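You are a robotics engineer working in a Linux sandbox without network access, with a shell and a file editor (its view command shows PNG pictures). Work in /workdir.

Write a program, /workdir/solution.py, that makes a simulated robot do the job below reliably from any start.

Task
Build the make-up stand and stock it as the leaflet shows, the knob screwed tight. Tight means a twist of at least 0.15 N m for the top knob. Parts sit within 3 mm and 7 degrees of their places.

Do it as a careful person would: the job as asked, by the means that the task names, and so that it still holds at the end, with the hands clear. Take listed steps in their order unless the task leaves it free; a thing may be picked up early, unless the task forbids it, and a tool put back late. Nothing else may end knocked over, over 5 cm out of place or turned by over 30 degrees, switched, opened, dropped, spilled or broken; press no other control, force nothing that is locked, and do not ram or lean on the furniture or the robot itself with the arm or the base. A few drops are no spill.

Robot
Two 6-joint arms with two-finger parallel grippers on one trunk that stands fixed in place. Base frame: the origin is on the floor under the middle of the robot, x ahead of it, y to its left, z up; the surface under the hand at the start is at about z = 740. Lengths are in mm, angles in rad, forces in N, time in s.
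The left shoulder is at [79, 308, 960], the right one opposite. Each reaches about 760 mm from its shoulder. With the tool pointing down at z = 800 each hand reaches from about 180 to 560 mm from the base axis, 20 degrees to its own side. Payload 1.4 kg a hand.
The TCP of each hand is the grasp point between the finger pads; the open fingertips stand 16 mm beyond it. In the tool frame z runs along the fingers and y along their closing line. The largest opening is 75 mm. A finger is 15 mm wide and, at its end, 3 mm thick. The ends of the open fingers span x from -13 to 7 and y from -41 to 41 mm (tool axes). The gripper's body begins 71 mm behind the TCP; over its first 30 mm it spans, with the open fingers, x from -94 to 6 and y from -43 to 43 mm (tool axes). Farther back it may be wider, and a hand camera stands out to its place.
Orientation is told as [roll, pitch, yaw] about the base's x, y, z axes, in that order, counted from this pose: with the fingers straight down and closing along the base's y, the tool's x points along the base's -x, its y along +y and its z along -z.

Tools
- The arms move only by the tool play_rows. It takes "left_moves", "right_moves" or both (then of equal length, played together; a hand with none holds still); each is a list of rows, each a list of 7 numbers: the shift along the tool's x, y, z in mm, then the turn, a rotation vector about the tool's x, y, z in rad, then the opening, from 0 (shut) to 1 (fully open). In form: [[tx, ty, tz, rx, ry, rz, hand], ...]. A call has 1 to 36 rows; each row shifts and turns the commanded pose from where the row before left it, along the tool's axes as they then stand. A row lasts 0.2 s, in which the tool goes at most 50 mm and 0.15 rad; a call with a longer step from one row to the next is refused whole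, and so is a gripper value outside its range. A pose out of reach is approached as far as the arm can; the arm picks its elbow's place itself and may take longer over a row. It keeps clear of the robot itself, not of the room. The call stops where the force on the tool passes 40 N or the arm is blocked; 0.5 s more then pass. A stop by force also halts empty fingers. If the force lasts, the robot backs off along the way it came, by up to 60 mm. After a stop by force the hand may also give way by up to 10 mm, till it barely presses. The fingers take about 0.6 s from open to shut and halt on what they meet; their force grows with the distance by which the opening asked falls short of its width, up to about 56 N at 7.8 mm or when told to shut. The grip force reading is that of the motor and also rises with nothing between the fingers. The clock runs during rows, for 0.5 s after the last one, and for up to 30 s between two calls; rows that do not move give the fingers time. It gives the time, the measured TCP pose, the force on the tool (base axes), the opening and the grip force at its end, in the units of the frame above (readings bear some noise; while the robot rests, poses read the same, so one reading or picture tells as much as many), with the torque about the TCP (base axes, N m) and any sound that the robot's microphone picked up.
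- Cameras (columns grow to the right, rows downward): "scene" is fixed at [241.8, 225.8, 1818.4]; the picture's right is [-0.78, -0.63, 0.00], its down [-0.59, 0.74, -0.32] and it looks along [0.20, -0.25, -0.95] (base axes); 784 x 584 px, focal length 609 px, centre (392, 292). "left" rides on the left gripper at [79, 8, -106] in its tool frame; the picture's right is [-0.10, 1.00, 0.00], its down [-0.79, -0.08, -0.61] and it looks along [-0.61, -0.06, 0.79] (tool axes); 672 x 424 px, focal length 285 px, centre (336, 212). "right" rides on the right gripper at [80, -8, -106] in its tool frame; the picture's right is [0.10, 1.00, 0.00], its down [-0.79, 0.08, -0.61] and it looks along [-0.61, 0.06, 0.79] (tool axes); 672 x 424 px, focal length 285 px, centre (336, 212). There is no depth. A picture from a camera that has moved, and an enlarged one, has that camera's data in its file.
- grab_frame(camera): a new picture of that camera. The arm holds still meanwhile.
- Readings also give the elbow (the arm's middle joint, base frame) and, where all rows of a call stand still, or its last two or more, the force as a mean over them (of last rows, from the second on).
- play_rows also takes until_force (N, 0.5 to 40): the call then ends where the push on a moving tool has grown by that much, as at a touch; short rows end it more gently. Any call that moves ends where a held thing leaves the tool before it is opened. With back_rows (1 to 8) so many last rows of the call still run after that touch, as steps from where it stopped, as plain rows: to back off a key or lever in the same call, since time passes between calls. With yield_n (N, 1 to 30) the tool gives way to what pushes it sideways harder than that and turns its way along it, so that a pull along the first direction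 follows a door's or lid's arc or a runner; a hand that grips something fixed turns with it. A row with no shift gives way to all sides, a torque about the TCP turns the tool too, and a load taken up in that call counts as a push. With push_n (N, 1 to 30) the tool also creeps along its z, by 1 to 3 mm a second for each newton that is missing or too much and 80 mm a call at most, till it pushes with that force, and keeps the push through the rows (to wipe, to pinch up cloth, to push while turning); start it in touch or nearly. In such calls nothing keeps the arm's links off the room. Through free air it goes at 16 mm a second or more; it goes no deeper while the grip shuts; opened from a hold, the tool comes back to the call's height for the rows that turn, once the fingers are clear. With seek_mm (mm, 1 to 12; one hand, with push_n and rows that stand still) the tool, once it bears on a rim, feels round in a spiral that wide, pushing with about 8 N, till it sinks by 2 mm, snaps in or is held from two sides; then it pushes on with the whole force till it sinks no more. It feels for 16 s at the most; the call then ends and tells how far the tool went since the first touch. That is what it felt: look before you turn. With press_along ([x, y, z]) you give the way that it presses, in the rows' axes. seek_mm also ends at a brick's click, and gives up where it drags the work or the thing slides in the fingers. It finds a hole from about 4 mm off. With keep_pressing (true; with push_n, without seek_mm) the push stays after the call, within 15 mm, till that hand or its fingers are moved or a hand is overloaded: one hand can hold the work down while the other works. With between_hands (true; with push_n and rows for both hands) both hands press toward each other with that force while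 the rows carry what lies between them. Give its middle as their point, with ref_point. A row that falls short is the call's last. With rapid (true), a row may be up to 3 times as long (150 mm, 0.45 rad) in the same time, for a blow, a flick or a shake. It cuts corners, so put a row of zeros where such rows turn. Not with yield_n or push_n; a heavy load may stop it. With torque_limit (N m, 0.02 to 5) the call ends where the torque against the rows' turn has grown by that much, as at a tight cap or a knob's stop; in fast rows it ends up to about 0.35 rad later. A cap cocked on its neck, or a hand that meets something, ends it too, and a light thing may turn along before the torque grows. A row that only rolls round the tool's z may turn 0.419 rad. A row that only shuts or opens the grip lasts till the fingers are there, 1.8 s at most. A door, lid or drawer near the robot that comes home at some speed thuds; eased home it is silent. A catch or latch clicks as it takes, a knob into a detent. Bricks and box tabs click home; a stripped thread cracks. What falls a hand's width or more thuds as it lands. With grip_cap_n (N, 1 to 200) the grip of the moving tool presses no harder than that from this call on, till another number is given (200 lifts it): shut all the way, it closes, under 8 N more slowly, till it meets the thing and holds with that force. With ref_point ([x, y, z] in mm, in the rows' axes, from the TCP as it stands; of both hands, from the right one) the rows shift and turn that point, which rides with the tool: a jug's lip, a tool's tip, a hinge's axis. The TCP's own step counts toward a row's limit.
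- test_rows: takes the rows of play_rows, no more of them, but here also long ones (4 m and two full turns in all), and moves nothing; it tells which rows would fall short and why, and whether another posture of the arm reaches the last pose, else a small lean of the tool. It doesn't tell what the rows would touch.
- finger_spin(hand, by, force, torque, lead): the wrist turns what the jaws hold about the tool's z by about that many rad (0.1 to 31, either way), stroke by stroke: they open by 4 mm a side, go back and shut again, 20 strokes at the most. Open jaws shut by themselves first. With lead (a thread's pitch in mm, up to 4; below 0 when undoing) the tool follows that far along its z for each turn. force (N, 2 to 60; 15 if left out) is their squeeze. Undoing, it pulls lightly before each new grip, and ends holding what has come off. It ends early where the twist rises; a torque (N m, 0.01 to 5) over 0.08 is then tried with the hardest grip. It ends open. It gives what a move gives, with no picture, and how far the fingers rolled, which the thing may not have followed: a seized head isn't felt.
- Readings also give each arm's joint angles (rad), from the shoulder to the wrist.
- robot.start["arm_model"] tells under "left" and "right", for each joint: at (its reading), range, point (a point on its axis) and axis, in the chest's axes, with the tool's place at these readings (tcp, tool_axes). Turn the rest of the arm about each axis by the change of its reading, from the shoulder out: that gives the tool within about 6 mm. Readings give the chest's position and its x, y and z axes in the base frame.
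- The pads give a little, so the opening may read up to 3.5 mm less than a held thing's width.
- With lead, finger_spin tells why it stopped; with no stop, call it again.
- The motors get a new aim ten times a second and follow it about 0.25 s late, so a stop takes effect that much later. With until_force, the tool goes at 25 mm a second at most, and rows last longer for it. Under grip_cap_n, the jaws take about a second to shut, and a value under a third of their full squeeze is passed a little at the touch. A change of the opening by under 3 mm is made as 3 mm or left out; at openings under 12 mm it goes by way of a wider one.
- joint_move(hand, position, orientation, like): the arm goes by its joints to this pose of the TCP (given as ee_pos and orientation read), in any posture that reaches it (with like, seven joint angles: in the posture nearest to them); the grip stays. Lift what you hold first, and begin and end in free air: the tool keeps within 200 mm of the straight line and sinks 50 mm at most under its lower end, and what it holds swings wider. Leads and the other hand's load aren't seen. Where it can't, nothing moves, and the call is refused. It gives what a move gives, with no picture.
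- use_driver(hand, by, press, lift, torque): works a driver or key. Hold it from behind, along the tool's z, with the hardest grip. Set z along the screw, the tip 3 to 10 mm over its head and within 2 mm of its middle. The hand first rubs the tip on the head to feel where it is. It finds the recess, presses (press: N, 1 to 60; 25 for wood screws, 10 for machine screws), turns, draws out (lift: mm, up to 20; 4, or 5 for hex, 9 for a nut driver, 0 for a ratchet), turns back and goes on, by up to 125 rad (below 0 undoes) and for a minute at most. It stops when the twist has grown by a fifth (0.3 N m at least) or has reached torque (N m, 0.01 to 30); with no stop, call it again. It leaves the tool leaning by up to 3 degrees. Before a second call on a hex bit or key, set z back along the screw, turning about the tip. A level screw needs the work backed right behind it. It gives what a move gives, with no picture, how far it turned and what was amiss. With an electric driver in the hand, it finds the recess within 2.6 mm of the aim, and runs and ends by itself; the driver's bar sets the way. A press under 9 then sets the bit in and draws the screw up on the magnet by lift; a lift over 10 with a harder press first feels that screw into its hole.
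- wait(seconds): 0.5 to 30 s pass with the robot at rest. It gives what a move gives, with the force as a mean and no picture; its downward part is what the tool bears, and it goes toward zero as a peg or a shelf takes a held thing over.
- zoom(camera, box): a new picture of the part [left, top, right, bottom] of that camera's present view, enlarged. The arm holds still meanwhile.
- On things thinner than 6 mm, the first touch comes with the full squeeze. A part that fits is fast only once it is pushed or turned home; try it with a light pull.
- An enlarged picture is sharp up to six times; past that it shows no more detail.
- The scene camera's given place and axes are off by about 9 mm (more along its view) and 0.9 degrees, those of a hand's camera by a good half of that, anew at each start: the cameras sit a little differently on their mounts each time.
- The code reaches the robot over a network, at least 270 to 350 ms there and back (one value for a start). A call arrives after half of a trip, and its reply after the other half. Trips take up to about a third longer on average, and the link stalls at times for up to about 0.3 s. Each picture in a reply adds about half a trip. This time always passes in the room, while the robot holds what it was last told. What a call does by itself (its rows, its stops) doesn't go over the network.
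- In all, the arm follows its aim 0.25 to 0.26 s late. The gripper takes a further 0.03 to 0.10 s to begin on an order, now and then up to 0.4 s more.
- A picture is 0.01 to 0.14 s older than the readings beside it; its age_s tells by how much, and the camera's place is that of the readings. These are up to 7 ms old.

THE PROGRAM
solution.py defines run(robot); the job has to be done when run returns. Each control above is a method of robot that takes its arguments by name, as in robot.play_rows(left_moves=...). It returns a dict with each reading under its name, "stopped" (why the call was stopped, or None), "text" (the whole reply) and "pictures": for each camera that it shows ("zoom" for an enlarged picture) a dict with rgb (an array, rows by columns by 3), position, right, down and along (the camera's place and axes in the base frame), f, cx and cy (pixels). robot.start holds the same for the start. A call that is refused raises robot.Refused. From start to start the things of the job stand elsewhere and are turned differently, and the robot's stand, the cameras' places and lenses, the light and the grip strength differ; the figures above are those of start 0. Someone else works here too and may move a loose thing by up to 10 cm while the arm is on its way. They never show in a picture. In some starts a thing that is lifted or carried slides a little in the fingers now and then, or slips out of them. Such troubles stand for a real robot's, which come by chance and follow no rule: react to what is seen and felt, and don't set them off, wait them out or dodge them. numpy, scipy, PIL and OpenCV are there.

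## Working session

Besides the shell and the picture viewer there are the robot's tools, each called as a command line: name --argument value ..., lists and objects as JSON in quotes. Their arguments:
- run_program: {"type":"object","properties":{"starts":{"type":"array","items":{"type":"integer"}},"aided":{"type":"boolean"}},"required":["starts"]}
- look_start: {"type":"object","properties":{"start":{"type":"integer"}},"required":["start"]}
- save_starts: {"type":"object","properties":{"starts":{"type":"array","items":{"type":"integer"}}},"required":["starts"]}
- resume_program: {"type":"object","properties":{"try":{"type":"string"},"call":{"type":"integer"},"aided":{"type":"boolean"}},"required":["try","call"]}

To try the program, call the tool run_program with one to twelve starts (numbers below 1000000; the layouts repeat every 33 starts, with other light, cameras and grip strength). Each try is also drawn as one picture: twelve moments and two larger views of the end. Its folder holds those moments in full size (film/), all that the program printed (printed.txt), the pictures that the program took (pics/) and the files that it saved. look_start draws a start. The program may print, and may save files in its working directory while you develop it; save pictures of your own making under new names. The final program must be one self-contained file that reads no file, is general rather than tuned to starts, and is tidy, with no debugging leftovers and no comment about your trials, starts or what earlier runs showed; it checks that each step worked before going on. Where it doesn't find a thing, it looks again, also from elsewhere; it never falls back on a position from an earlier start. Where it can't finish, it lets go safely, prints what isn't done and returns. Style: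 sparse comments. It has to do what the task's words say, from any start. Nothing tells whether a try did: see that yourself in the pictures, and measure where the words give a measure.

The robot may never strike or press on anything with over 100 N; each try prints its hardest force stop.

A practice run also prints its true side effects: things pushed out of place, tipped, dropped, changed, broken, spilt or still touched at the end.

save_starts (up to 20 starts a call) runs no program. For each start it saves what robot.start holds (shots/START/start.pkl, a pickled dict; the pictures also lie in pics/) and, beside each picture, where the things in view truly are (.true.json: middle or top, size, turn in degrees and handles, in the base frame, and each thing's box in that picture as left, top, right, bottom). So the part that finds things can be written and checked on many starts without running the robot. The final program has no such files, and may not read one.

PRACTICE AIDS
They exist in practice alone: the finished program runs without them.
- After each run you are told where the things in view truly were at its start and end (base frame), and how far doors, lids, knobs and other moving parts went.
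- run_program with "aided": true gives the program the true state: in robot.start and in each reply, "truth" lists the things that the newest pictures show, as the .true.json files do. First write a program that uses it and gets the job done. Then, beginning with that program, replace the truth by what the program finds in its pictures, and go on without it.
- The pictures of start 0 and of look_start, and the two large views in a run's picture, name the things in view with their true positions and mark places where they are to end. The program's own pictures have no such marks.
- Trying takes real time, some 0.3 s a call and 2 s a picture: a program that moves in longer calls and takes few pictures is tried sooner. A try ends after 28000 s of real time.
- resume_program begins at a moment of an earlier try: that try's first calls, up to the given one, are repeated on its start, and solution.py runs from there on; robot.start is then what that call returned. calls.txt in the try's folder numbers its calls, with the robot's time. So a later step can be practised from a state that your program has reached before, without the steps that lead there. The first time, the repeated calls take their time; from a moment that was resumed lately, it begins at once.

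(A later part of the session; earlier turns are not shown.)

```bash
cd /workdir; cat src/kin.py src/vis.py src/shapes.py src/draw.py src/dev.py
```

```text
import numpy as np
from scipy.spatial.transform import Rotation as Rot

DOWN = np.diag([-1.0, 1.0, -1.0])
SIDE = {"left": 1.0, "right": -1.0}


def rx(a):
    c, s = np.cos(a), np.sin(a)
    return np.array([[1, 0, 0], [0, c, -s], [0, s, c]])


def ry(a):
    c, s = np.cos(a), np.sin(a)
    return np.array([[c, 0, s], [0, 1, 0], [-s, 0, c]])


def rz(a):
    c, s = np.cos(a), np.sin(a)
    return np.array([[c, -s, 0], [s, c, 0], [0, 0, 1]])


def pose(R=None, p=(0, 0, 0)):
    T = np.eye(4)
    if R is not None:
        T[:3, :3] = R
    T[:3, 3] = p
    return T


def inv(T):
    return pose(T[:3, :3].T, -T[:3, :3].T @ T[:3, 3])


def apply(T, pts):
    return np.asarray(pts, float) @ T[:3, :3].T + T[:3, 3]


def expm(v):
    return Rot.from_rotvec(v).as_matrix()


def logm(R):
    return Rot.from_matrix(R).as_rotvec()


def wrap(a, period=2 * np.pi):
    return (a + period / 2) % period - period / 2


def tool_axes(yaw, lean):
    """Fingers leaning forward by lean from straight down, closing along a level line."""
    return rz(yaw) @ ry(-lean) @ DOWN


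def read_pose(reply, hand):
    r, p, y = reply[hand + "_orientation"]
    return pose(rz(y) @ ry(p) @ rx(r) @ DOWN, reply[hand + "_ee_pos"])


LOW = np.array([-2.58, -1.535, 0.035, -1.535, 0.035, -2.059])
HIGH = np.array([3.01, 2.059, 3.054, 1.535, 3.106, 2.059])
UPPER, FORE, WRIST, HAND, OFFSET = 264.0, np.hypot(245.0, 60.0), 74.0, 166.25, 44.0
CRANK = np.arctan2(60.0, 245.0)


def forward(hand, q):
    """Frames of the six joints' links and of the tool."""
    s = SIDE[hand]
    T1 = pose(rz(-s * q[0]), (60, 300 * s, 960))
    T2 = T1 @ pose(ry(q[1]), (20, 0, 0))
    T3 = T2 @ pose(ry(q[2] - np.pi / 2), (0, 0, UPPER))
    T4 = T3 @ pose(ry(q[3]), (245, 0, 60))
    T5 = T4 @ pose(rz(s * (q[4] - np.pi / 2)), (WRIST, 0, 0))
    T6 = T5 @ pose(rx(-s * q[5]))
    return [T1, T2, T3, T4, T5, T6, T6 @ pose(ry(np.pi / 2), (HAND, 0, -OFFSET))]


def solve(hand, T):
    """Joint angles for a tool pose (elbow up) and their least distance from a limit; below 0 is out of reach."""
    s = SIDE[hand]
    w = T[:3, 3] - HAND * T[:3, 2] - OFFSET * T[:3, 0] - (60, 300 * s, 960)
    turn = np.arctan2(w[1], w[0])
    R = rz(-turn) @ T[:3, :3]
    z = R[:, 2]
    swing = np.arcsin(np.clip(z[1], -1, 1))
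    pitch = np.arctan2(-z[2], z[0])
    roll = (ry(pitch) @ rz(swing)).T @ R @ ry(-np.pi / 2)
    a = np.hypot(w[0], w[1]) - 20 - WRIST * np.cos(pitch)
    b = w[2] + WRIST * np.sin(pitch)
    d = np.hypot(a, b)
    bend = np.arccos(np.clip((d * d - UPPER ** 2 - FORE ** 2) / (2 * UPPER * FORE), -1, 1))
    q1 = np.arctan2(a, b) - np.arctan2(FORE * np.sin(bend), UPPER + FORE * np.cos(bend))
    q2 = bend + CRANK
    q = np.array([-s * turn, q1, q2, pitch - q1 - q2 + np.pi / 2, np.pi / 2 + s * swing,
                  -s * np.arctan2(roll[2, 1], roll[1, 1])])
    return q, min((q - LOW).min(), (HIGH - q).min(), (UPPER + FORE - d) / 100)
import cv2
import numpy as np
from kin import *


class View:
    """One picture with its lens; T is the camera's given pose."""

    def __init__(self, pic):
        self.rgb = np.asarray(pic["rgb"])
        self.h, self.w = self.rgb.shape[:2]
        self.f = float(pic["f"])
        self.c = np.array([pic["cx"], pic["cy"]], float) - 0.5
        axes = np.array([pic["right"], pic["down"], pic["along"]], float).T
        self.T = pose(Rot.from_matrix(axes).as_matrix(), pic["position"])
        self.cache = {}

    def project(self, pts):
        pts = np.asarray(pts, float)
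        return pts[..., :2] / np.maximum(pts[..., 2:], 1.0) * self.f + self.c

    def ray(self, uv):
        uv = np.asarray(uv, float)
        return np.concatenate([(uv - self.c) / self.f, np.ones(uv.shape[:-1] + (1,))], -1)

    def inside(self, uv, margin=2):
        return (uv[..., 0] > margin) & (uv[..., 1] > margin) & (uv[..., 0] < self.w - 1 - margin) & (
            uv[..., 1] < self.h - 1 - margin)

    def channel(self, name):
        if name not in self.cache:
            r, g, b = np.moveaxis(self.rgb.astype(np.float32) + 12, 2, 0)
            self.cache[name] = {
                "light": lambda: np.log((r + g + b) / 3),
                "green": lambda: 2 * np.log(g / np.sqrt(r * b)),
                "red": lambda: np.log(r / g),
                "blue": lambda: np.log(b / r),
                "gold": lambda: np.log(np.sqrt(r * g) / b),
            }[name]()
        return self.cache[name]

    def slopes(self, name, blur):
        if (name, blur) not in self.cache:
            img = cv2.GaussianBlur(self.channel(name), (0, 0), blur)
            self.cache[name, blur] = cv2.merge(
                [cv2.Sobel(img, cv2.CV_32F, 1, 0), cv2.Sobel(img, cv2.CV_32F, 0, 1)]) * (blur * 2.5 / 8)
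        return self.cache[name, blur]


def sample(img, uv):
    uv = uv.astype(np.float32)
    return cv2.remap(img, uv[..., 0], uv[..., 1], cv2.INTER_LINEAR, borderMode=cv2.BORDER_CONSTANT)


CHANNELS = ("light", "green", "red", "blue", "gold")


class Shape:
    """Solids that hide things, and edges across which a colour channel falls (sign 1), rises (-1) or changes (0)."""

    def __init__(self):
        self.tubes, self.boxes, self.flanks, self.edges = [], [], [], np.zeros((0, 11))

    def edge(self, pts, along, out, channel, sign):
        n = len(pts)
        cols = [np.broadcast_to(a, (n, 3)) for a in (pts, along, out)]
        self.edges = np.vstack([self.edges, np.c_[(*cols, np.full(n, CHANNELS.index(channel)), np.full(n, sign))]])

    def circle(self, x, y, z, r, out=1, channel="light", sign=1, n=None):
        n = n or int(np.clip(r * 1.5, 24, 90))
        a = (np.arange(n) + 0.5) * 2 * np.pi / n
        u = np.c_[np.cos(a), np.sin(a), 0 * a]
        self.edge(u * r + (x, y, z), np.cross((0, 0, 1), u), u * out, channel, sign)

    def line(self, a, b, out, channel="light", sign=1, n=5):
        a, b = np.asarray(a, float), np.asarray(b, float)
        t = np.linspace(0.12, 0.88, n)[:, None]
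        self.edge(a + t * (b - a), (b - a) / np.linalg.norm(b - a), out, channel, sign)

    def square(self, half, z, out=1, channel="light", sign=1):
        for k in range(4):
            R = rz(k * np.pi / 2)
            self.line(R @ (half, -half, z), R @ (half, half, z), R[:, 0] * out, channel, sign, 7)

    def tube(self, x, y, z0, z1, r, bore=0.0):
        self.tubes.append((x, y, z0, z1, r, bore))

    def cup(self, x, y, z0, z1, r, bore):
        self.tube(x, y, z0, z1, r, bore)
        self.circle(x, y, z1, r)
        self.circle(x, y, z1, bore, -1)

    def box(self, middle, half, R=None):
        self.boxes.append((pose(R, middle), np.asarray(half, float)))

    def flank(self, z0, z1, r, channel, sign=1, n=10, x=0.0, y=0.0):
        self.flanks.append((x, y, z0, z1, r, CHANNELS.index(channel), sign, n))

    def outline(self, eye):
        """All edges as seen from eye, with the flanks of round parts."""
        rows = [self.edges]
        for x, y, z0, z1, r, channel, sign, n in self.flanks:
            d = np.hypot(eye[0] - x, eye[1] - y)
            for side in (-1, 1):
                a = np.arctan2(eye[1] - y, eye[0] - x) + side * np.arccos(min(r / d, 1.0))
                u = np.array([np.cos(a), np.sin(a), 0])
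                row = np.tile(np.r_[u * r + (x, y, 0), 0, 0, 1, u, channel, sign], (n, 1))
                row[:, 2] = np.linspace(z0, z1, n)
                rows.append(row)
        return np.vstack(rows)

    def hides(self, pts, eye, grow=0.0):
        d = eye - pts
        length = np.linalg.norm(d, axis=1)
        d = d / length[:, None]
        d = np.where(np.abs(d) < 1e-9, 1e-9, d)
        hit = np.zeros(len(pts), bool)
        for T, half in self.boxes:
            p, v = (pts - T[:3, 3]) @ T[:3, :3], d @ T[:3, :3] + 1e-12
            a, b = (-half - grow - p) / v, (half + grow - p) / v
            hit |= np.minimum(np.maximum(a, b).min(1), length) - np.maximum(np.minimum(a, b).max(1), 0) > 0.4
        flat = d[:, 0] ** 2 + d[:, 1] ** 2
        for x, y, z0, z1, r, bore in self.tubes:
            p = pts[:, :2] - (x, y)
            mid = -(p * d[:, :2]).sum(1) / flat
            miss = (p * p).sum(1) - mid ** 2 * flat
            a, b = (z0 - grow - pts[:, 2]) / d[:, 2], (z1 + grow - pts[:, 2]) / d[:, 2]
            lo, hi = np.maximum(np.minimum(a, b), 0), np.minimum(np.maximum(a, b), length)

            def chord(radius):
                w = np.sqrt(np.maximum(radius ** 2 - miss, 0) / flat)
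                return np.maximum(np.minimum(hi, mid + w) - np.maximum(lo, mid - w), 0)

            hit |= chord(r + grow - 0.15) - (chord(bore - grow) if bore else 0) > 0.4
        return hit


def seen_edges(view, shape, T, screens=()):
    """Edges of a shape at T (camera axes) that no solid hides."""
    eye = inv(T)[:3, 3]
    E = shape.outline(eye)
    P = apply(T, E[:, :3])
    keep = (P[:, 2] > 15) & view.inside(view.project(P))
    E, P = E[keep], P[keep]
    keep = ~shape.hides(E[:, :3], eye)
    for other, U, grow in screens:
        keep &= ~other.hides(apply(inv(U), P), inv(U)[:3, 3], grow)
    return E[keep]


def in_picture(view, E, T):
    P = apply(T, E[:, :3])
    uv = view.project(P)
    along = view.project(P + 0.1 * E[:, 3:6] @ T[:3, :3].T) - uv
    out = view.project(P + 0.1 * E[:, 6:9] @ T[:3, :3].T) - uv
    n = np.c_[-along[:, 1], along[:, 0]] / (np.linalg.norm(along, axis=1, keepdims=True) + 1e-9)
    return P, uv, n * np.where((n * out).sum(1) < 0, -1, 1)[:, None]


def strength(view, E, n, uv, blur):
    """How much each edge shows at the pixels uv (edges by trials), from 0 to 1."""
    out = np.zeros(uv.shape[:2], np.float32)
    for k in np.unique(E[:, 9]).astype(int):
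        m = E[:, 9] == k
        g = sample(view.slopes(CHANNELS[k], blur), uv[m])
        nx, ny, sign = (a.astype(np.float32)[:, None] for a in (n[m, 0], n[m, 1], E[m, 10]))
        fall = -(g[..., 0] * nx + g[..., 1] * ny)
        fall = np.where(sign == 0, np.abs(fall), np.maximum(fall * sign, 0))
        fall *= (fall ** 2 / (g[..., 0] ** 2 + g[..., 1] ** 2 + 1e-6)) ** 2
        out[m] = fall / (fall + 0.12)
    return out


def match(view, E, T, reach, blur):
    """For each edge the offset of the best nearby step in the picture along its normal, and its weight."""
    P, uv, n = in_picture(view, E, T)
    step = max(0.5, blur / 2)
    s = np.arange(-np.ceil(reach / step) - 1, np.ceil(reach / step) + 2) * step
    g = strength(view, E, n, uv[:, None] + n[:, None] * s[:, None], blur)
    a, b, c = g[:, :-2], g[:, 1:-1], g[:, 2:]
    peak = np.where((b >= a) & (b > c), b, 0) * np.exp(-(s[1:-1] / reach) ** 2)
    i, k = np.arange(len(E)), peak.argmax(1)
    a, b, c = a[i, k], b[i, k], c[i, k]
    off = s[1:-1][k] + step * np.clip(0.5 * (a - c) / np.minimum(a - 2 * b + c, -1e-9), -0.5, 0.5)
    return P, uv, n, off, np.where(peak[i, k] > 0.05, b, 0)


def pixel_rates(view, P, n):
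    """Pixels along n for each mm that the points P shift (camera axes)."""
    return np.c_[n, -(n * P[:, :2]).sum(1) / P[:, 2]] * (view.f / P[:, 2:])


def nudge(T, x):
    return T @ pose(expm(x[3:]), x[:3])


def offset(A, B):
    D = inv(A) @ B
    return np.r_[D[:3, 3], logm(D[:3, :3])]


def fit(views, shape, T, prior, sigma, screens=(), reaches=(8, 5, 3, 2, 2)):
    """Pose of a shape (camera axes) from its edges; sigma tells how far it may be off prior, in its own axes."""
    W = np.diag(1 / np.asarray(sigma, float) ** 2)
    H, quality, count = W, 0.0, 0
    for reach in reaches:
        found = []
        for view in views:
            E = seen_edges(view, shape, T, screens)
            if len(E):
                P, uv, n, off, w = match(view, E, T, reach, 1.0 if reach <= 4 else 1.6)
                found.append((view, E, n, uv + n * off[:, None], w))
        if not found:
            return T, 0.0, 0, np.linalg.inv(W)
        for _ in range(3):
            H, g, good = W.copy(), W @ offset(T, prior), []
            for view, E, n, goal, w in found:
                P = apply(T, E[:, :3])
                r = ((goal - view.project(P)) * n).sum(1)
                J = pixel_rates(view, P, n) @ T[:3, :3]
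                J = np.c_[J, np.cross(E[:, :3], J)]
                k = w / (1 + (r / (0.3 * reach)) ** 2) ** 2 / (0.5 * reach) ** 2
                H += J.T @ (J * k[:, None])
                g += J.T @ (k * r)
                good.append((np.abs(r) < 1.2) & (w > 0.12))
            T = nudge(T, np.linalg.solve(H, g))
        good = np.concatenate(good)
        quality, count = good.mean(), len(good)
    return T, quality, count, np.linalg.inv(H)


def search(view, shape, poses, reach, screens=(), step=2.0, most=260):
    """Slides each pose over the picture by up to reach pixels; gives (score, pose), best first."""
    s = np.arange(-np.ceil(reach / step), np.ceil(reach / step) + 1) * step
    shifts = np.stack(np.meshgrid(s, s), -1).reshape(-1, 2)
    results = []
    for T in poses:
        E = seen_edges(view, shape, T, screens)
        if len(E) < 8:
            continue
        E = E[np.linspace(0, len(E) - 1, min(len(E), most)).astype(int)]
        P, uv, n = in_picture(view, E, T)
        score = strength(view, E, n, uv[:, None] + shifts, max(1.0, 0.6 * step)).mean(0)
        k = score.argmax()
        centre = P.mean(0)
        moved = T.copy()
        moved[:3, 3] += view.ray(view.project(centre) + shifts[k]) * centre[2] - centre
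        results.append((float(score[k]), moved))
    return sorted(results, key=lambda r: -r[0])
from vis import *


def make_large_tier():
    s = Shape()
    s.tube(0, 0, 0, 4, 88)
    s.tube(0, 0, 0, 20, 88, 84)
    s.circle(0, 0, 20, 88)
    s.circle(0, 0, 20, 84, -1)
    s.box((0, 0, 10), (13, 13, 10))
    s.square(12.8, 20.3)
    s.square(6.4, 20.3, -1)
    for k in range(4):
        R = rz(k * np.pi / 2)
        x, y, _ = R @ rz(np.pi / 4) @ (56, 0, 0)
        s.cup(x, y, 0, 9, 23.1, 20.15)
        for a, b in ((13, 26.2), (67.7, 84)):
            for side in (-1, 1):
                s.box(R @ ((a + b) / 2, side * 4.7, 9), ((b - a) / 2, 1.8, 9), R)
                s.line(R @ (a, side * 6.6, 20.4), R @ (b, side * 6.6, 20.4), R[:, 1] * side, n=4)
                s.line(R @ (a, side * 2.9, 17.9), R @ (b, side * 2.9, 17.9), -R[:, 1] * side, n=4)
    return s


def make_small_tier():
    s = Shape()
    s.tube(0, 0, 0, 4, 73)
    s.circle(0, 0, 4, 73)
    s.box((0, 0, 13), (14, 14, 13))
    s.square(13.9, 26)
    s.square(6.3, 26, -1)
    for k in range(8):
        x, y, _ = rz(k * np.pi / 4) @ (53, 0, 0)
        s.cup(x, y, 0, 17.5, *((14.3, 11.0) if k % 2 else (17.85, 14.5)))
    return s


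LARGE, SMALL = make_large_tier(), make_small_tier()
from vis import *
def overlay(view,items,scale=1,base=None):
    img=cv2.resize(view.rgb[:,:,::-1],None,fx=scale,fy=scale,interpolation=cv2.INTER_CUBIC) if base is None else base
    img=np.ascontiguousarray(img)
    for it in items:
        shape,T=it[:2];screens=it[2] if len(it)>2 else ()
        E=seen_edges(view,shape,T,screens)
        if not len(E): continue
        P,uv,n,off,w=match(view,E,T,2,1.0)
        for p,o,k in zip(uv,off,w):
            q=((p+0.5)*scale-0.5)*16
            cv2.circle(img,(int(q[0]),int(q[1])),18,(0,255,0) if abs(o)<1.2 and k>0.12 else (0,0,255),-1,cv2.LINE_AA,4)
    return img
import pickle,os,time
from kin import *
np.set_printoptions(precision=2,suppress=True,linewidth=170)
class Dev:
    def __init__(s,robot):
        s.r=robot;s.cmd={h:read_pose(robot.start,h) for h in SIDE};s.grip={h:1.0 for h in SIDE};s.last=robot.start
        s.log=[];s.f=open('log.txt','w');s.n=0
    def p(s,*a): print(*a,file=s.f,flush=True)
    def rows(s,h,Ts,step=40,turn=0.13):
        C=s.cmd[h];out=[]
        for T in Ts:
            rv=logm(C[:3,:3].T@T[:3,:3]);d=T[:3,3]-C[:3,3]
            n=max(1,int(np.ceil(max(np.linalg.norm(d)/step,np.linalg.norm(rv)/turn))));R=C[:3,:3]
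            for i in range(n):
                out.append([float(x) for x in(*(R.T@d/n),*(rv/n),s.grip[h])]);R=R@expm(rv/n)
            C=T
        return out
    def go(s,h,*Ts,tag='',step=40,still=0,**kw):
        rows=s.rows(h,Ts,step)+[[0,0,0,0,0,0,s.grip[h]]]*still
        for k in range(0,len(rows),36):
            r=s.r.play_rows(**{h+'_moves':rows[k:k+36]},**kw)
        T=s.cmd[h]=Ts[-1];M=read_pose(r,h);s.last=r
        s.p(tag,h,'t',r['time_s'],'pos',M[:3,3],'err',M[:3,3]-T[:3,3],'rot',np.degrees(logm(M[:3,:3]@T[:3,:3].T)),'F',r[h+'_ft_force'],'gap',r[h+'_finger_gap'],r[h+'_finger_force'],r['stopped'])
        s.log.append(dict(kind='go',hand=h,tag=tag,cmd=T,reply={k:v for k,v in r.items() if k!='pictures'}))
        return r
    def shot(s,cam,box=None,tag=''):
        r=s.r.grab_frame(camera=cam) if box is None else s.r.zoom(camera=cam,box=[int(x) for x in box])
        pic=r['pictures'][cam if box is None else 'zoom']
        s.log.append(dict(kind='pic',cam=cam,tag=tag,pic=pic,reply={k:v for k,v in s.last.items() if k!='pictures'},own={k:v for k,v in r.items() if k!='pictures'}))
        return pic
    def box(s,pic,p,rad):
        d=np.array(p)-pic['position'];z=d@pic['along'];u=pic['cx']+pic['f']*(d@pic['right'])/z;v=pic['cy']+pic['f']*(d@pic['down'])/z
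        H,W=pic['rgb'].shape[:2];r=min(rad*pic['f']/z,H/2);w=r*W/H
        u=np.clip(u,w,W-w);v=np.clip(v,r,H-r)
        return [u-w,v-r,u+w,v+r]
    def save(s): pickle.dump(s.log,open('log.pkl','wb'))
```

```bash
cd /workdir; cat tmp/shapecal.py tmp/c8.py tmp/mont.py; cat src/x1.py; cat solution.py; ls shots/0 shots/0/pics; ls runs/007_start0 runs/007_start0/pics | head -80
```

```text
import sys;sys.path.insert(0,'/workdir/src');sys.path.insert(0,'/workdir/tmp')
from draw import *
from mont import montage
import pickle,json
from scipy.optimize import least_squares
np.set_printoptions(precision=2,suppress=True,linewidth=170)
def loadpic(stem):
    d=json.load(open(stem+'.json'));d['rgb']=cv2.imread(stem+'.png')[:,:,::-1].copy();return View(d)
def calibrate(build,p,free,groups,rounds=(6,4,3,2,2),screens=None):
    "groups: list of [views,T]"
    p=dict(p)
    for reach in rounds:
        data=[]
        s=build(p)
        for gi,(views,T) in enumerate(groups):
            eye=inv(T)[:3,3];A=s.outline(eye)
            for v in views:
                E=seen_edges(v,s,T,screens[gi] if screens else ())
                if not len(E): continue
                idx=[int(np.argmin(np.abs(A-e).sum(1))) for e in E]
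                P,uv,n,off,w=match(v,E,T,reach,1.0)
                data.append((gi,v,idx,n,uv+n*off[:,None],np.sqrt(w)))
        def res(x):
            q=dict(p);q.update(zip(free,x[:len(free)]));s=build(q);out=[]
            Ts=[nudge(g[1],x[len(free)+6*i:][:6]*[1,1,1,.01,.01,.01]) for i,g in enumerate(groups)]
            As=[s.outline(inv(T)[:3,3]) for T in Ts]
            for gi,v,idx,n,goal,w in data:
                out.append(((goal-v.project(apply(Ts[gi],As[gi][idx,:3])))*n).sum(1)*w)
            out.append((x[:len(free)]-[p[k] for k in free])*0.1);out.append(x[len(free):]*0.01)
            return np.concatenate(out)
        r=least_squares(res,np.r_[[p[k] for k in free],np.zeros(6*len(groups))],loss='cauchy',f_scale=reach*0.12,max_nfev=12)
        p.update(zip(free,r.x[:len(free)]))
        for i,g in enumerate(groups): g[1]=nudge(g[1],r.x[len(free)+6*i:][:6]*[1,1,1,.01,.01,.01])
    print({k:round(float(v),2) for k,v in p.items()},'mad',np.median(np.abs(r.fun[r.fun!=0])).round(3))
    return p
def large(p):
    s=Shape();s.tube(0,0,0,p['floor'],p['R']);s.tube(0,0,0,p['H'],p['R'],p['Ri'])
    s.circle(0,0,p['H'],p['R'],n=90);s.circle(0,0,p['H'],p['Ri'],-1,n=90)
    s.box((0,0,p['hubz']/2),(p['hub'],p['hub'],p['hubz']/2));s.square(p['hub'],p['hubz']);s.square(p['hole'],p['hubz'],-1)
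    for k in range(4):
        R=rz(k*np.pi/2);c=rz(k*np.pi/2+np.pi/4)@(p['rc'],0,0)
        s.tube(c[0],c[1],0,p['rz'],p['ro'],p['ri']);s.circle(c[0],c[1],p['rz'],p['ro'],n=36);s.circle(c[0],c[1],p['rz'],p['ri'],-1,n=36)
        for a,b in((p['hub'],p['in']),(p['out'],p['Ri'])):
            for sd in(-1,1):
                s.box(R@((a+b)/2,sd*(p['g']+p['go'])/2,p['gz']/2),((b-a)/2,(p['go']-p['g'])/2,p['gz']/2),R)
                s.line(R@(a,sd*p['go'],p['ribz']),R@(b,sd*p['go'],p['ribz']),R[:,1]*sd)
                s.line(R@(a,sd*p['g'],p['gz']),R@(b,sd*p['g'],p['gz']),-R[:,1]*sd)
                e=b if a==p['hub'] else a
                s.line(R@(e,sd*p['g'],p['gz']),R@(e,sd*p['go'],p['ribz']),R[:,0]*(1 if e==b else -1),n=2)
    return s
def small(p):
    s=Shape();s.tube(0,0,0,p['floor'],p['R']);s.circle(0,0,p['floor'],p['R'],n=90)
    s.box((0,0,p['hubz']/2),(p['hub'],p['hub'],p['hubz']/2));s.square(p['hub'],p['hubz']);s.square(p['hole'],p['hubz'],-1)
    for k in range(8):
        t='ab'[k%2];c=rz(k*np.pi/4)@(p['c'+t],0,0)
        s.tube(c[0],c[1],0,p['z'+t],p['o'+t],p['i'+t]);s.circle(c[0],c[1],p['z'+t],p['o'+t],n=30);s.circle(c[0],c[1],p['z'+t],p['i'+t],-1,n=30)
    return s
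def groups_of(log,cam):
    out=[]
    for e in log:
        if e['kind']=='go': cur=None
        elif e['cam']==cam:
            if cur is None: cur=[];out.append((cur,e['reply']))
            cur.append(View(e['pic']))
    return out
from shapecal import *
Z=[14,8,0,-8,-16,-24,-32,-42,-52]
ZB=[14,7,0,-10,-20,-32,-42]
p={f't{i}':v for i,v in enumerate([1.8,2.4,3,4.3,5.7,8,11.3,15.5,19.5])}
p.update({f'b{i}':v for i,v in enumerate([-5,-10.5,-16,-23,-30,-36,-39.5])});p.update(xf=6,xs=0,yb=0,tip=16,xt=3)
def fingers(p,gap):
    s=Shape()
    for sd in(-1,1):
        o=[(p['xf']+p['xs']*z/50,sd*(gap/2+p[f't{i}']),z) for i,z in enumerate(Z)]
        for a,b in zip(o,o[1:]): s.line(a,b,(0,sd,0),sign=-1,n=4)
        if gap>20:
            o=[(p[f'b{i}'],sd*(gap/2+p['yb']*max(0,-z)/40),z) for i,z in enumerate(ZB)]
            for a,b in zip(o,o[1:]): s.line(a,b,(-1,0,0.0),sign=-1,n=4)
        s.line((p['xt'],sd*(gap/2+.2),p['tip']),(p['xt'],sd*(gap/2+1.3),p['tip']),(0,0,1),sign=-1,n=2)
    return s
G=[]
for s in range(20):
    d=pickle.load(open(f'../shots/{s}/start.pkl','rb'))
    for h in SIDE:
        if s==0: continue
        v=View(d['pictures'][h]);T0=inv(v.T)@read_pose(d,h);G.append([[(v,74.9)],T0,T0.copy()])
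log=pickle.load(open('/workdir/runs/006_start0/log.pkl','rb'))
for h in SIDE:
    V=[]
    for e in log:
        if e['kind']=='go': tag=e['tag'];continue
        if tag=='fing' and e['cam']==h: v=View(e['pic']);V.append((v,e['reply'][h+'_finger_gap']));T0=inv(v.T)@read_pose(e['reply'],h)
    G.append([V,T0,T0.copy()])
def locate(g):
    v,gap=g[0][0];s=fingers(p,gap);T0=g[1];c=[]
    for dz in(-6,-3,0,3,6):
        for dx in(-6,-3,0,3,6):
            for dy in(-6,-3,0,3,6): c.append(T0@pose(None,(dx,dy,dz)))
    sc,T=search(v,s,c,4,step=2)[0]
    g[2],q,n,C=fit([v],s,T,T0,[5,5,5,.008,.008,.008],reaches=(6,5,4,3,2,2));return q
print(np.array([locate(g) for g in G]))
free=[k for k in p if k not in('tip',)]
for reach in(4,3,3,2,2,2):
    rows=[];rhs=[];N=len(free)+6*len(G)
    H=np.zeros((N,N));b=np.zeros(N);cache={}
    for gi,(V,T0,T) in enumerate(G):
        for v,gap in V:
            if gap not in cache:
                E=fingers(p,gap).edges;cache[gap]=E,np.stack([(fingers({**p,k:p[k]+.01},gap).edges[:,:3]-E[:,:3])*100 for k in free],2)
            E,D=cache[gap];ok=v.inside(v.project(apply(T,E[:,:3])),6);E=E[ok];D=D[ok]
            P,uv,n,off,w=match(v,E,T,reach,1.0);J=pixel_rates(v,P,n)@T[:3,:3]
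            A=np.zeros((len(E),N));A[:,:len(free)]=np.einsum('ij,ijk->ik',J,D);A[:,len(free)+6*gi:][:,:6]=np.c_[J,np.cross(E[:,:3],J)]
            k=w/(1+(off/(.3*reach))**2)**2/.5**2;H+=A.T@(A*k[:,None]);b+=A.T@(k*off)
        Wp=1/np.array([3,3,3,.006,.006,.006])**2;i=len(free)+6*gi+np.arange(6);H[i,i]+=Wp;b[i]+=Wp*offset(T,T0)
    H[np.arange(len(free)),np.arange(len(free))]+=.5
    x=np.linalg.solve(H,b)
    for k,dx in zip(free,x): p[k]+=dx
    for gi,g in enumerate(G): g[2]=nudge(g[2],x[len(free)+6*gi:][:6])
print({k:round(float(v),2) for k,v in p.items()})
q=np.array([locate(g) for g in G[:-2]]);print(q)
O=np.array([offset(inv(g[1]),inv(g[2]))*[1,1,1,57.3,57.3,57.3] for g in G]);print(O.mean(0),O.std(0),O[-2:])
montage([overlay(v,[(fingers(p,gap),g[2])]) for g in G[-2:] for v,gap in g[0][:2]],'a.png',2)
import sys,cv2,numpy as np
def montage(files,out,cols=2,scale=1.0):
    ims=[cv2.imread(f) if isinstance(f,str) else f for f in files]
    ims=[cv2.resize(i,None,fx=scale,fy=scale,interpolation=cv2.INTER_AREA) if scale!=1 else i for i in ims]
    h=max(i.shape[0] for i in ims);w=max(i.shape[1] for i in ims)
    rows=(len(ims)+cols-1)//cols
    M=np.zeros((rows*h,cols*w,3),np.uint8)
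    for k,i in enumerate(ims):
        M[k//cols*h:k//cols*h+i.shape[0],k%cols*w:k%cols*w+i.shape[1]]=i
    cv2.imwrite(out,M)
if __name__=='__main__':
    montage(sys.argv[4:],sys.argv[1],int(sys.argv[2]),float(sys.argv[3]))
import pickle,os,time
np.set_printoptions(precision=2,suppress=True,linewidth=170)
def run(robot):
    print(os.getcwd(),os.listdir('.'),os.path.exists('/workdir/src/kin.py'),os.cpu_count())
    log=[]
    h='left'
    st={'cmd':read_pose(robot.start,h)}
    def rows_to(T,grip=1.0,step=30,turn=0.1):
        C=st['cmd'];rv=logm(C[:3,:3].T@T[:3,:3]);d=T[:3,3]-C[:3,3]
        n=max(1,int(np.ceil(max(np.linalg.norm(d)/step,np.linalg.norm(rv)/turn))))
        out=[];R=C[:3,:3]
        for i in range(n):
            out.append([*(R.T@d/n),*(rv/n),grip]);R=R@expm(rv/n)
        return [[float(x) for x in r] for r in out]
    def go(T,tag='',grip=1.0,still=0):
        t=time.time()
        r=robot.play_rows(left_moves=rows_to(T,grip)+[[0,0,0,0,0,0,grip]]*still);st['cmd']=T
        M=read_pose(r,h)
        q=np.delete(r[h+'_joint angles'],2)
        print(tag,'t',r['time_s'],'err',M[:3,3]-T[:3,3],'rot',np.degrees(logm(M[:3,:3]@T[:3,:3].T)),'dq',np.degrees(q-solve(h,T)[0]),'F',r[h+'_ft_force'],r['stopped'],list(r.get('pictures',{})),round(time.time()-t,2))
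        log.append((tag,T,{k:v for k,v in r.items() if k!='pictures'}))
        return r
    r=go(pose(tool_axes(0,0),(440,200,900)),'a');print(r['text'])
    r=go(st['cmd'],'same')
    r=go(st['cmd'],'same',still=5)
    robot.grab_frame(camera='left')
    for ax in range(3):
        for d in (1,1,1,1,2,2,2,-1,-1,-1,-1,-2,-2,-2):
            T=st['cmd'].copy();T[ax,3]+=d
            go(T,f'ax{ax} {d}')
    for ax in range(3):
        for d in (1,1,1,1,-1,-1,-1,-1):
            T=st['cmd'].copy();T[:3,:3]=expm(np.eye(3)[ax]*np.radians(d))@T[:3,:3]
            go(T,f'rot{ax} {d}')
    pickle.dump(log,open('log.pkl','wb'))
import sys;sys.path.insert(0,'/workdir/src')
from dev import *
def run(robot):
    d=Dev(robot);D=np.radians;sc=robot.start['pictures']['scene']
    def P(yaw,lean,p): return pose(tool_axes(D(yaw),D(lean)),p)
    def zs(p,r,tag=''):
        d.shot('scene',d.box(sc,p,r),tag);d.p(tag,[(t['name'],t['centre'],t['size'],t['yaw']) for t in d.log[-1]['own'].get('truth',[])][:5])
    zs((492,-5,790),90,'base')
    h='right'
    d.go(h,P(0,25,(470,-390,800)));pic=d.shot(h);d.shot(h,d.box(pic,(472,-378,752),35));d.p([(t['name'],t['centre'],t['size']) for t in d.log[-1]['own'].get('truth',[])][:5])
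    d.go(h,P(0,25,(470,-390,860)),P(70,20,(475,-370,860)),P(70,20,(475,-370,800)));pic=d.shot(h);d.shot(h,d.box(pic,(472,-378,752),35))
    d.go(h,P(70,20,(475,-370,860)),P(0,20,(500,-185,860)),P(0,20,(510,-185,810)));pic=d.shot(h);d.shot(h,d.box(pic,(475,-185,755),28))
    d.go(h,P(0,20,(500,-185,920)),P(0,30,(490,0,920)));pic=d.shot(h);d.shot(h,d.box(pic,(492,0,850),35))
    d.grip[h]=.6
    d.go(h,P(2,30,(494,1,848)),step=15,still=2);d.shot(h)
    d.grip[h]=0;T=d.cmd[h];d.go(h,T,still=5,grip_cap_n=25,tag='shut');d.shot(h);zs((492,-5,790),90,'gripped')
    for x in(2,2,2,4,-10):
        T=T.copy();T[0,3]+=x;d.go(h,T,still=2,tag=f'x{x}')
        if x==4: zs((492,-5,790),90,'pushed')
    for x in(2,2,2,4):
        T=T.copy();T[2,3]+=x;d.go(h,T,still=2,tag=f'z{x}')
    d.shot(h)
    T=T.copy();T[2,3]-=10;d.go(h,T,still=2,step=3,tag='down')
    d.grip[h]=.6;d.go(h,T,still=3);d.go(h,P(0,30,(480,0,920)),P(0,0,(300,-300,960)));zs((492,-5,790),90,'end')
    h='left'
    d.go(h,P(0,20,(400,230,860)),P(0,20,(400,230,820)));pic=d.shot(h);d.shot(h,d.box(pic,(392,230,760),40))
    d.go(h,P(0,20,(400,230,880)),P(-97,15,(500,380,880)));pic=d.shot(h);d.shot(h,d.box(pic,(530,377,780),80))
    d.grip[h]=0;d.go(h,P(0,0,(420,470,880)),P(0,0,(420,470,780)),still=2)
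    r=d.go(h,P(0,0,(420,470,745)),step=3,until_force=4,tag='touch');d.p(r['text'][:600])
    d.cmd[h]=T=read_pose(r,h);d.go(h,T,still=2)
    for x in(-1,-1,-1,-1,-2,-2,3,3,3,3):
        T=T.copy();T[2,3]+=x;d.go(h,T,still=2,tag=f'z{x}')
    d.go(h,P(0,0,(420,470,900)))
    d.save()
shots/0:
pics
start.pkl

shots/0/pics:
000_left.json
000_left.png
000_left.true.json
000_right.json
000_right.png
000_right.true.json
000_scene.json
000_scene.png
000_scene.true.json
runs/007_start0:
calls.txt
film
film.png
log.pkl
log.txt
pics
printed.txt
solution.py

runs/007_start0/pics:
000_left.json
000_left.png
000_right.json
000_right.png
000_scene.json
000_scene.png
001_zoom.json
001_zoom.png
003_right.json
003_right.png
004_zoom.json
004_zoom.png
007_right.json
007_right.png
008_zoom.json
008_zoom.png
010_right.json
010_right.png
012_zoom.json
012_zoom.png
014_right.json
014_right.png
015_zoom.json
015_zoom.png
018_right.json
018_right.png
020_right.json
020_right.png
021_zoom.json
021_zoom.png
028_zoom.json
028_zoom.png
035_right.json
035_right.png
040_zoom.json
040_zoom.png
043_left.json
043_left.png
044_zoom.json
044_zoom.png
047_left.json
047_left.png
048_zoom.json
048_zoom.png
```

View /workdir/start0/pics/000_scene.png

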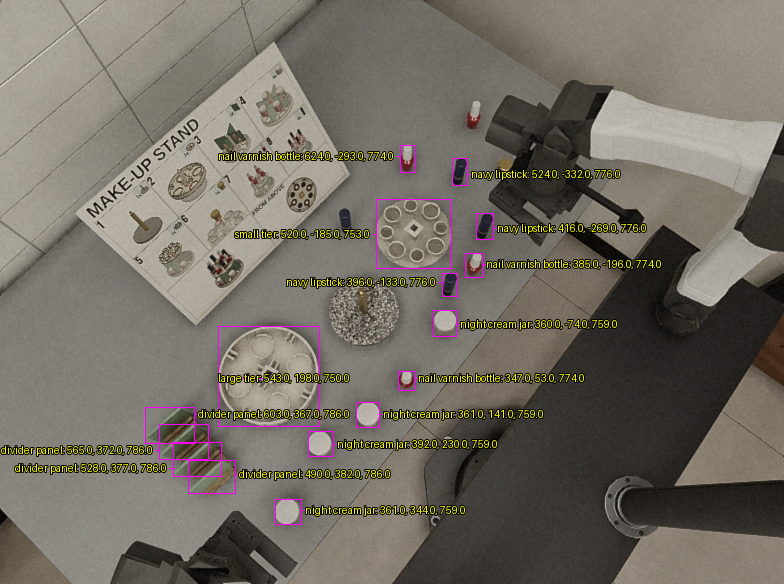

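View /workdir/start0/pics/000_left.png

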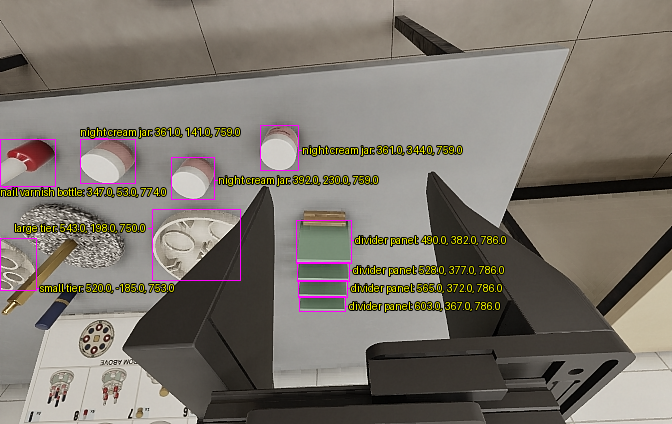

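```bash
cd /workdir/tmp; P=../runs/007_start0/pics; python mont.py a.png 3 0.75 $P/003_right.png $P/004_zoom.png $P/008_zoom.png $P/014_right.png $P/015_zoom.png $P/020_right.png $P/043_left.png $P/044_zoom.png $P/048_zoom.png; ls ../runs/002_start0/pics ../runs/005_start0/pics | grep png | tr '\n' ' '; cat ../runs/007_start0/log.txt | cut -c1-220
```

```text
000_left.png 000_right.png 000_scene.png 001_zoom.png 002_zoom.png 003_zoom.png 004_zoom.png 005_zoom.png 006_zoom.png 007_zoom.png 008_zoom.png 009_zoom.png 010_zoom.png 000_left.png 000_right.png 000_scene.png 002_left.png 003_zoom.png 004_zoom.png 007_left.png 008_zoom.png 010_left.png 013_left.png 015_left.png 018_left.png 020_left.png 021_zoom.png 024_left.png 027_right.png 028_zoom.png 029_zoom.png 031_right.png 032_zoom.png 035_right.png 036_zoom.png 037_zoom.png 039_right.png 040_zoom.png 042_zoom.png 044_right.png 045_zoom.png base [('large tier', [543.0, 198.0, 750.0], [176.0, 176.0, 20.0], 12.0), ('small tier', [520.0, -185.0, 753.0], [146.0, 146.0, 26.0], -90.0), ('divider panel', [490.0, 382.0, 786.0], [69.0, 5.0, 76.0], -97.0), ('night cr
 right t 2.6 pos [ 460.6 -389.6  798.5] err [-9.4  0.4 -1.5] rot [ 0.02  1.91 -0.92] F [-4.3, 0.8, 1.1] gap 74.9 0.1 None
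[('large tier', [543.0, 198.0, 750.0], [176.0, 176.0, 20.0]), ('small tier', [520.0, -185.0, 753.0], [146.0, 146.0, 26.0]), ('divider panel', [490.0, 382.0, 786.0], [69.0, 5.0, 76.0]), ('night cream jar', [361.0, 344.0, 
 right t 7.2 pos [ 469.  -370.8  804. ] err [-6.  -0.8  4. ] rot [-0.16  1.38 -0.57] F [-1.1, -0.4, 2.6] gap 74.9 0.1 None
 right t 11.8 pos [ 505.5 -185.5  813.6] err [-4.5 -0.5  3.6] rot [0.05 0.98 0.65] F [-0.4, 0.3, 2.1] gap 74.9 0.1 None
 right t 15.4 pos [489.3   4.5 921.5] err [-0.7  4.5  1.5] rot [ 1.14 -0.07  1.35] F [-5.9, -5.6, -1.4] gap 74.9 0.1 None
 right t 18.7 pos [492.2  -0.3 850.7] err [-1.8 -1.3  2.7] rot [-0.35  0.19 -0.31] F [1.1, 0.8, 0.9] gap 45.0 0.0 None
shut right t 23.0 pos [493.3   1.7 850.1] err [-0.7  0.7  2.1] rot [ 0.1  -0.02 -0.17] F [-3.6, -2.1, 1.0] gap 12.2 22.0 None
gripped [('large tier', [543.0, 198.0, 750.0], [176.0, 176.0, 20.0], 12.0), ('small tier', [520.0, -185.0, 753.0], [146.0, 146.0, 26.0], -90.0), ('divider panel', [490.0, 382.0, 786.0], [69.0, 5.0, 76.0], -97.0), ('night
x2 right t 25.8 pos [493.6   1.9 850.2] err [-2.4  0.9  2.2] rot [ 0.29  0.22 -0.11] F [-7.0, -4.9, 1.0] gap 11.9 22.2 None
x2 right t 27.2 pos [494.2   2.  850. ] err [-3.8  1.   2. ] rot [ 0.33  0.62 -0.08] F [-10.8, -6.6, 0.1] gap 11.9 21.6 None
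x2 right t 28.8 pos [494.7   2.  850.1] err [-5.3  1.   2.1] rot [ 0.32  0.9  -0.08] F [-10.1, -6.1, 2.7] gap 11.9 21.7 None
x4 right t 30.2 pos [496.3   1.2 850.1] err [-7.7  0.2  2.1] rot [0.4  1.42 0.14] F [-10.9, -6.0, 3.1] gap 11.9 21.8 None
pushed [('large tier', [543.0, 198.0, 750.0], [176.0, 176.0, 20.0], 12.0), ('small tier', [520.0, -185.0, 753.0], [146.0, 146.0, 26.0], -90.0), ('divider panel', [490.0, 382.0, 786.0], [69.0, 5.0, 76.0], -97.0), ('night 
x-10 right t 32.1 pos [492.6   2.8 849.3] err [-1.4  1.8  1.3] rot [0.77 0.64 0.57] F [4.1, 2.8, 5.3] gap 11.9 22.2 None
z2 right t 33.6 pos [492.7   2.8 849.7] err [-1.3  1.8 -0.3] rot [0.77 0.64 0.57] F [-0.8, -1.1, 1.1] gap 11.9 21.9 None
z2 right t 35.0 pos [492.3   2.8 850.5] err [-1.7  1.8 -1.5] rot [0.73 0.52 0.55] F [5.3, 2.9, 0.2] gap 11.9 22.6 None
z2 right t 36.4 pos [492.5   3.1 851.3] err [-1.5  2.1 -2.7] rot [0.83 0.52 0.6 ] F [-0.9, -1.2, -4.1] gap 11.9 21.8 None
z4 right t 37.9 pos [490.5   2.1 852.1] err [-3.5  1.1 -5.9] rot [0.56 1.03 0.46] F [-2.9, -3.7, -7.7] gap 11.9 21.7 None
down right t 40.6 pos [489.6   0.7 849.2] err [-4.4 -0.3  1.2] rot [0.06 1.07 0.29] F [3.4, 3.2, 6.3] gap 11.9 22.3 None
 right t 42.4 pos [492.6   1.7 848.8] err [-1.4  0.7  0.8] rot [0.43 0.51 0.15] F [-7.2, -5.5, -0.3] gap 45.0 0.0 None
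 right t 45.4 pos [ 304.6 -299.   959.9] err [ 4.6  1.  -0.1] rot [-0.64 -0.91 -1.38] F [3.5, 0.7, 1.5] gap 45.0 0.0 None
end [('large tier', [543.0, 198.0, 750.0], [176.0, 176.0, 20.0], 12.0), ('small tier', [520.0, -185.0, 753.0], [146.0, 146.0, 26.0], -90.0), ('divider panel', [490.0, 382.0, 786.0], [69.0, 5.0, 76.0], -97.0), ('night cre
 left t 48.2 pos [390.5 231.3 820.5] err [-9.5  1.3  0.5] rot [ 0.23  2.18 -0.84] F [0.4, -0.8, 2.3] gap 74.9 0.0 None
 left t 53.3 pos [502.5 379.  880.9] err [ 2.5 -1.   0.9] rot [-0.27 -0.75  1.12] F [-8.0, -2.9, -0.2] gap 74.9 0.1 None
 left t 59.1 pos [420.2 469.3 782.7] err [ 0.2 -0.7  2.7] rot [-0.46 -0.28 -0.69] F [-0.2, -0.4, 2.3] gap 0.0 39.5 None
touch left t 62.3 pos [420.2 469.1 756.2] err [ 0.2 -0.9 11.2] rot [-0.57 -0.28 -0.57] F [-5.3, -2.4, 1.3] gap 0.0 39.3 stopped in row 12 (left hand): the force on the tool changed by as much as was asked; the commanded 
time_s: 62.3
left_ee_pos: [420.2, 469.1, 756.2]
left_orientation: [-0.01, -0.005, -0.01]
left_ft_force: [-5.3, -2.4, 1.3]
left_ft_torque: [-0.05, 0.0, -0.02]
left_finger_gap: 0.0
left_finger_force: 39.3
left_joint angles: [-0.4, 0.878, 0.0, 1.485, 0.78, 1.56, -0.41]
left_elbow: [265.1, 386.8, 1129.1]
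right_ee_pos: [301.4, -300.0, 960.2]
right_orientation: [-0.007, -0.005, -0.009]
right_ft_force: [-0.1, 0.5, -0.4]
right_ft_torque: [-0.03, 0.01, 0.02]
right_finger_gap: 45.0
right_finger_force: 0.0
right_joint angles: [0.005, 0.051, 0.0, 1.852, 1.236, 1.578, 0.014]
right_elbow: [93.0, -300.0, 122
 left t 63.7 pos [421.7 469.3 756.4] err [1.5 0.2 0.2] rot [ 0.17 -0.12  0.  ] F [-2.8, -1.5, 1.5] gap 0.0 39.1 None
z-1 left t 65.1 pos [420.5 469.6 755.8] err [0.3 0.5 0.6] rot [ 0.06 -0.    0.06] F [1.2, 0.6, 1.7] gap 0.0 39.6 None
z-1 left t 66.6 pos [420.6 469.5 755.6] err [0.4 0.4 1.4] rot [ 0.06 -0.   -0.06] F [-3.2, -1.1, 4.1] gap 0.0 38.9 None
z-1 left t 68.0 pos [420.6 469.2 755.4] err [0.4 0.1 2.2] rot [ 0.06  0.11 -0.06] F [-3.0, -2.5, 5.4] gap 0.0 39.4 None
z-1 left t 69.5 pos [421.  468.9 755.3] err [ 0.8 -0.2  3.1] rot [ 0.06  0.11 -0.06] F [-3.8, -1.0, 6.5] gap 0.0 39.1 None
z-2 left t 70.9 pos [420.5 469.2 754.9] err [0.3 0.1 4.7] rot [0.17 0.11 0.06] F [4.6, 2.3, 11.1] gap 0.0 39.1 None
z-2 left t 72.3 pos [420.6 469.3 754.7] err [0.4 0.2 6.5] rot [0.17 0.11 0.06] F [-3.5, -2.1, 12.6] gap 0.0 39.3 None
z3 left t 73.7 pos [420.8 469.3 755.2] err [0.6 0.2 4. ] rot [0.17 0.11 0.06] F [-2.3, -1.6, 9.6] gap 0.0 39.4 None
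z3 left t 75.2 pos [420.4 469.8 755.5] err [0.2 0.7 1.3] rot [ 0.17 -0.    0.17] F [0.1, -2.2, 4.4] gap 0.0 39.2 None
z3 left t 76.6 pos [421.  469.6 756.4] err [ 0.8  0.5 -0.8] rot [ 0.17 -0.    0.17] F [-1.9, -1.4, -1.1] gap 0.0 39.0 None
z3 left t 78.0 pos [420.9 469.9 757.3] err [ 0.7  0.8 -2.9] rot [0.17 0.11 0.17] F [-0.9, -0.1, -2.3] gap 0.0 39.2 None
 left t 79.6 pos [427.6 471.2 895.5] err [ 7.6  1.2 -4.5] rot [ 0.69 -1.09 -0.11] F [0.4, 0.9, -0.8] gap 0.0 39.5 None
```

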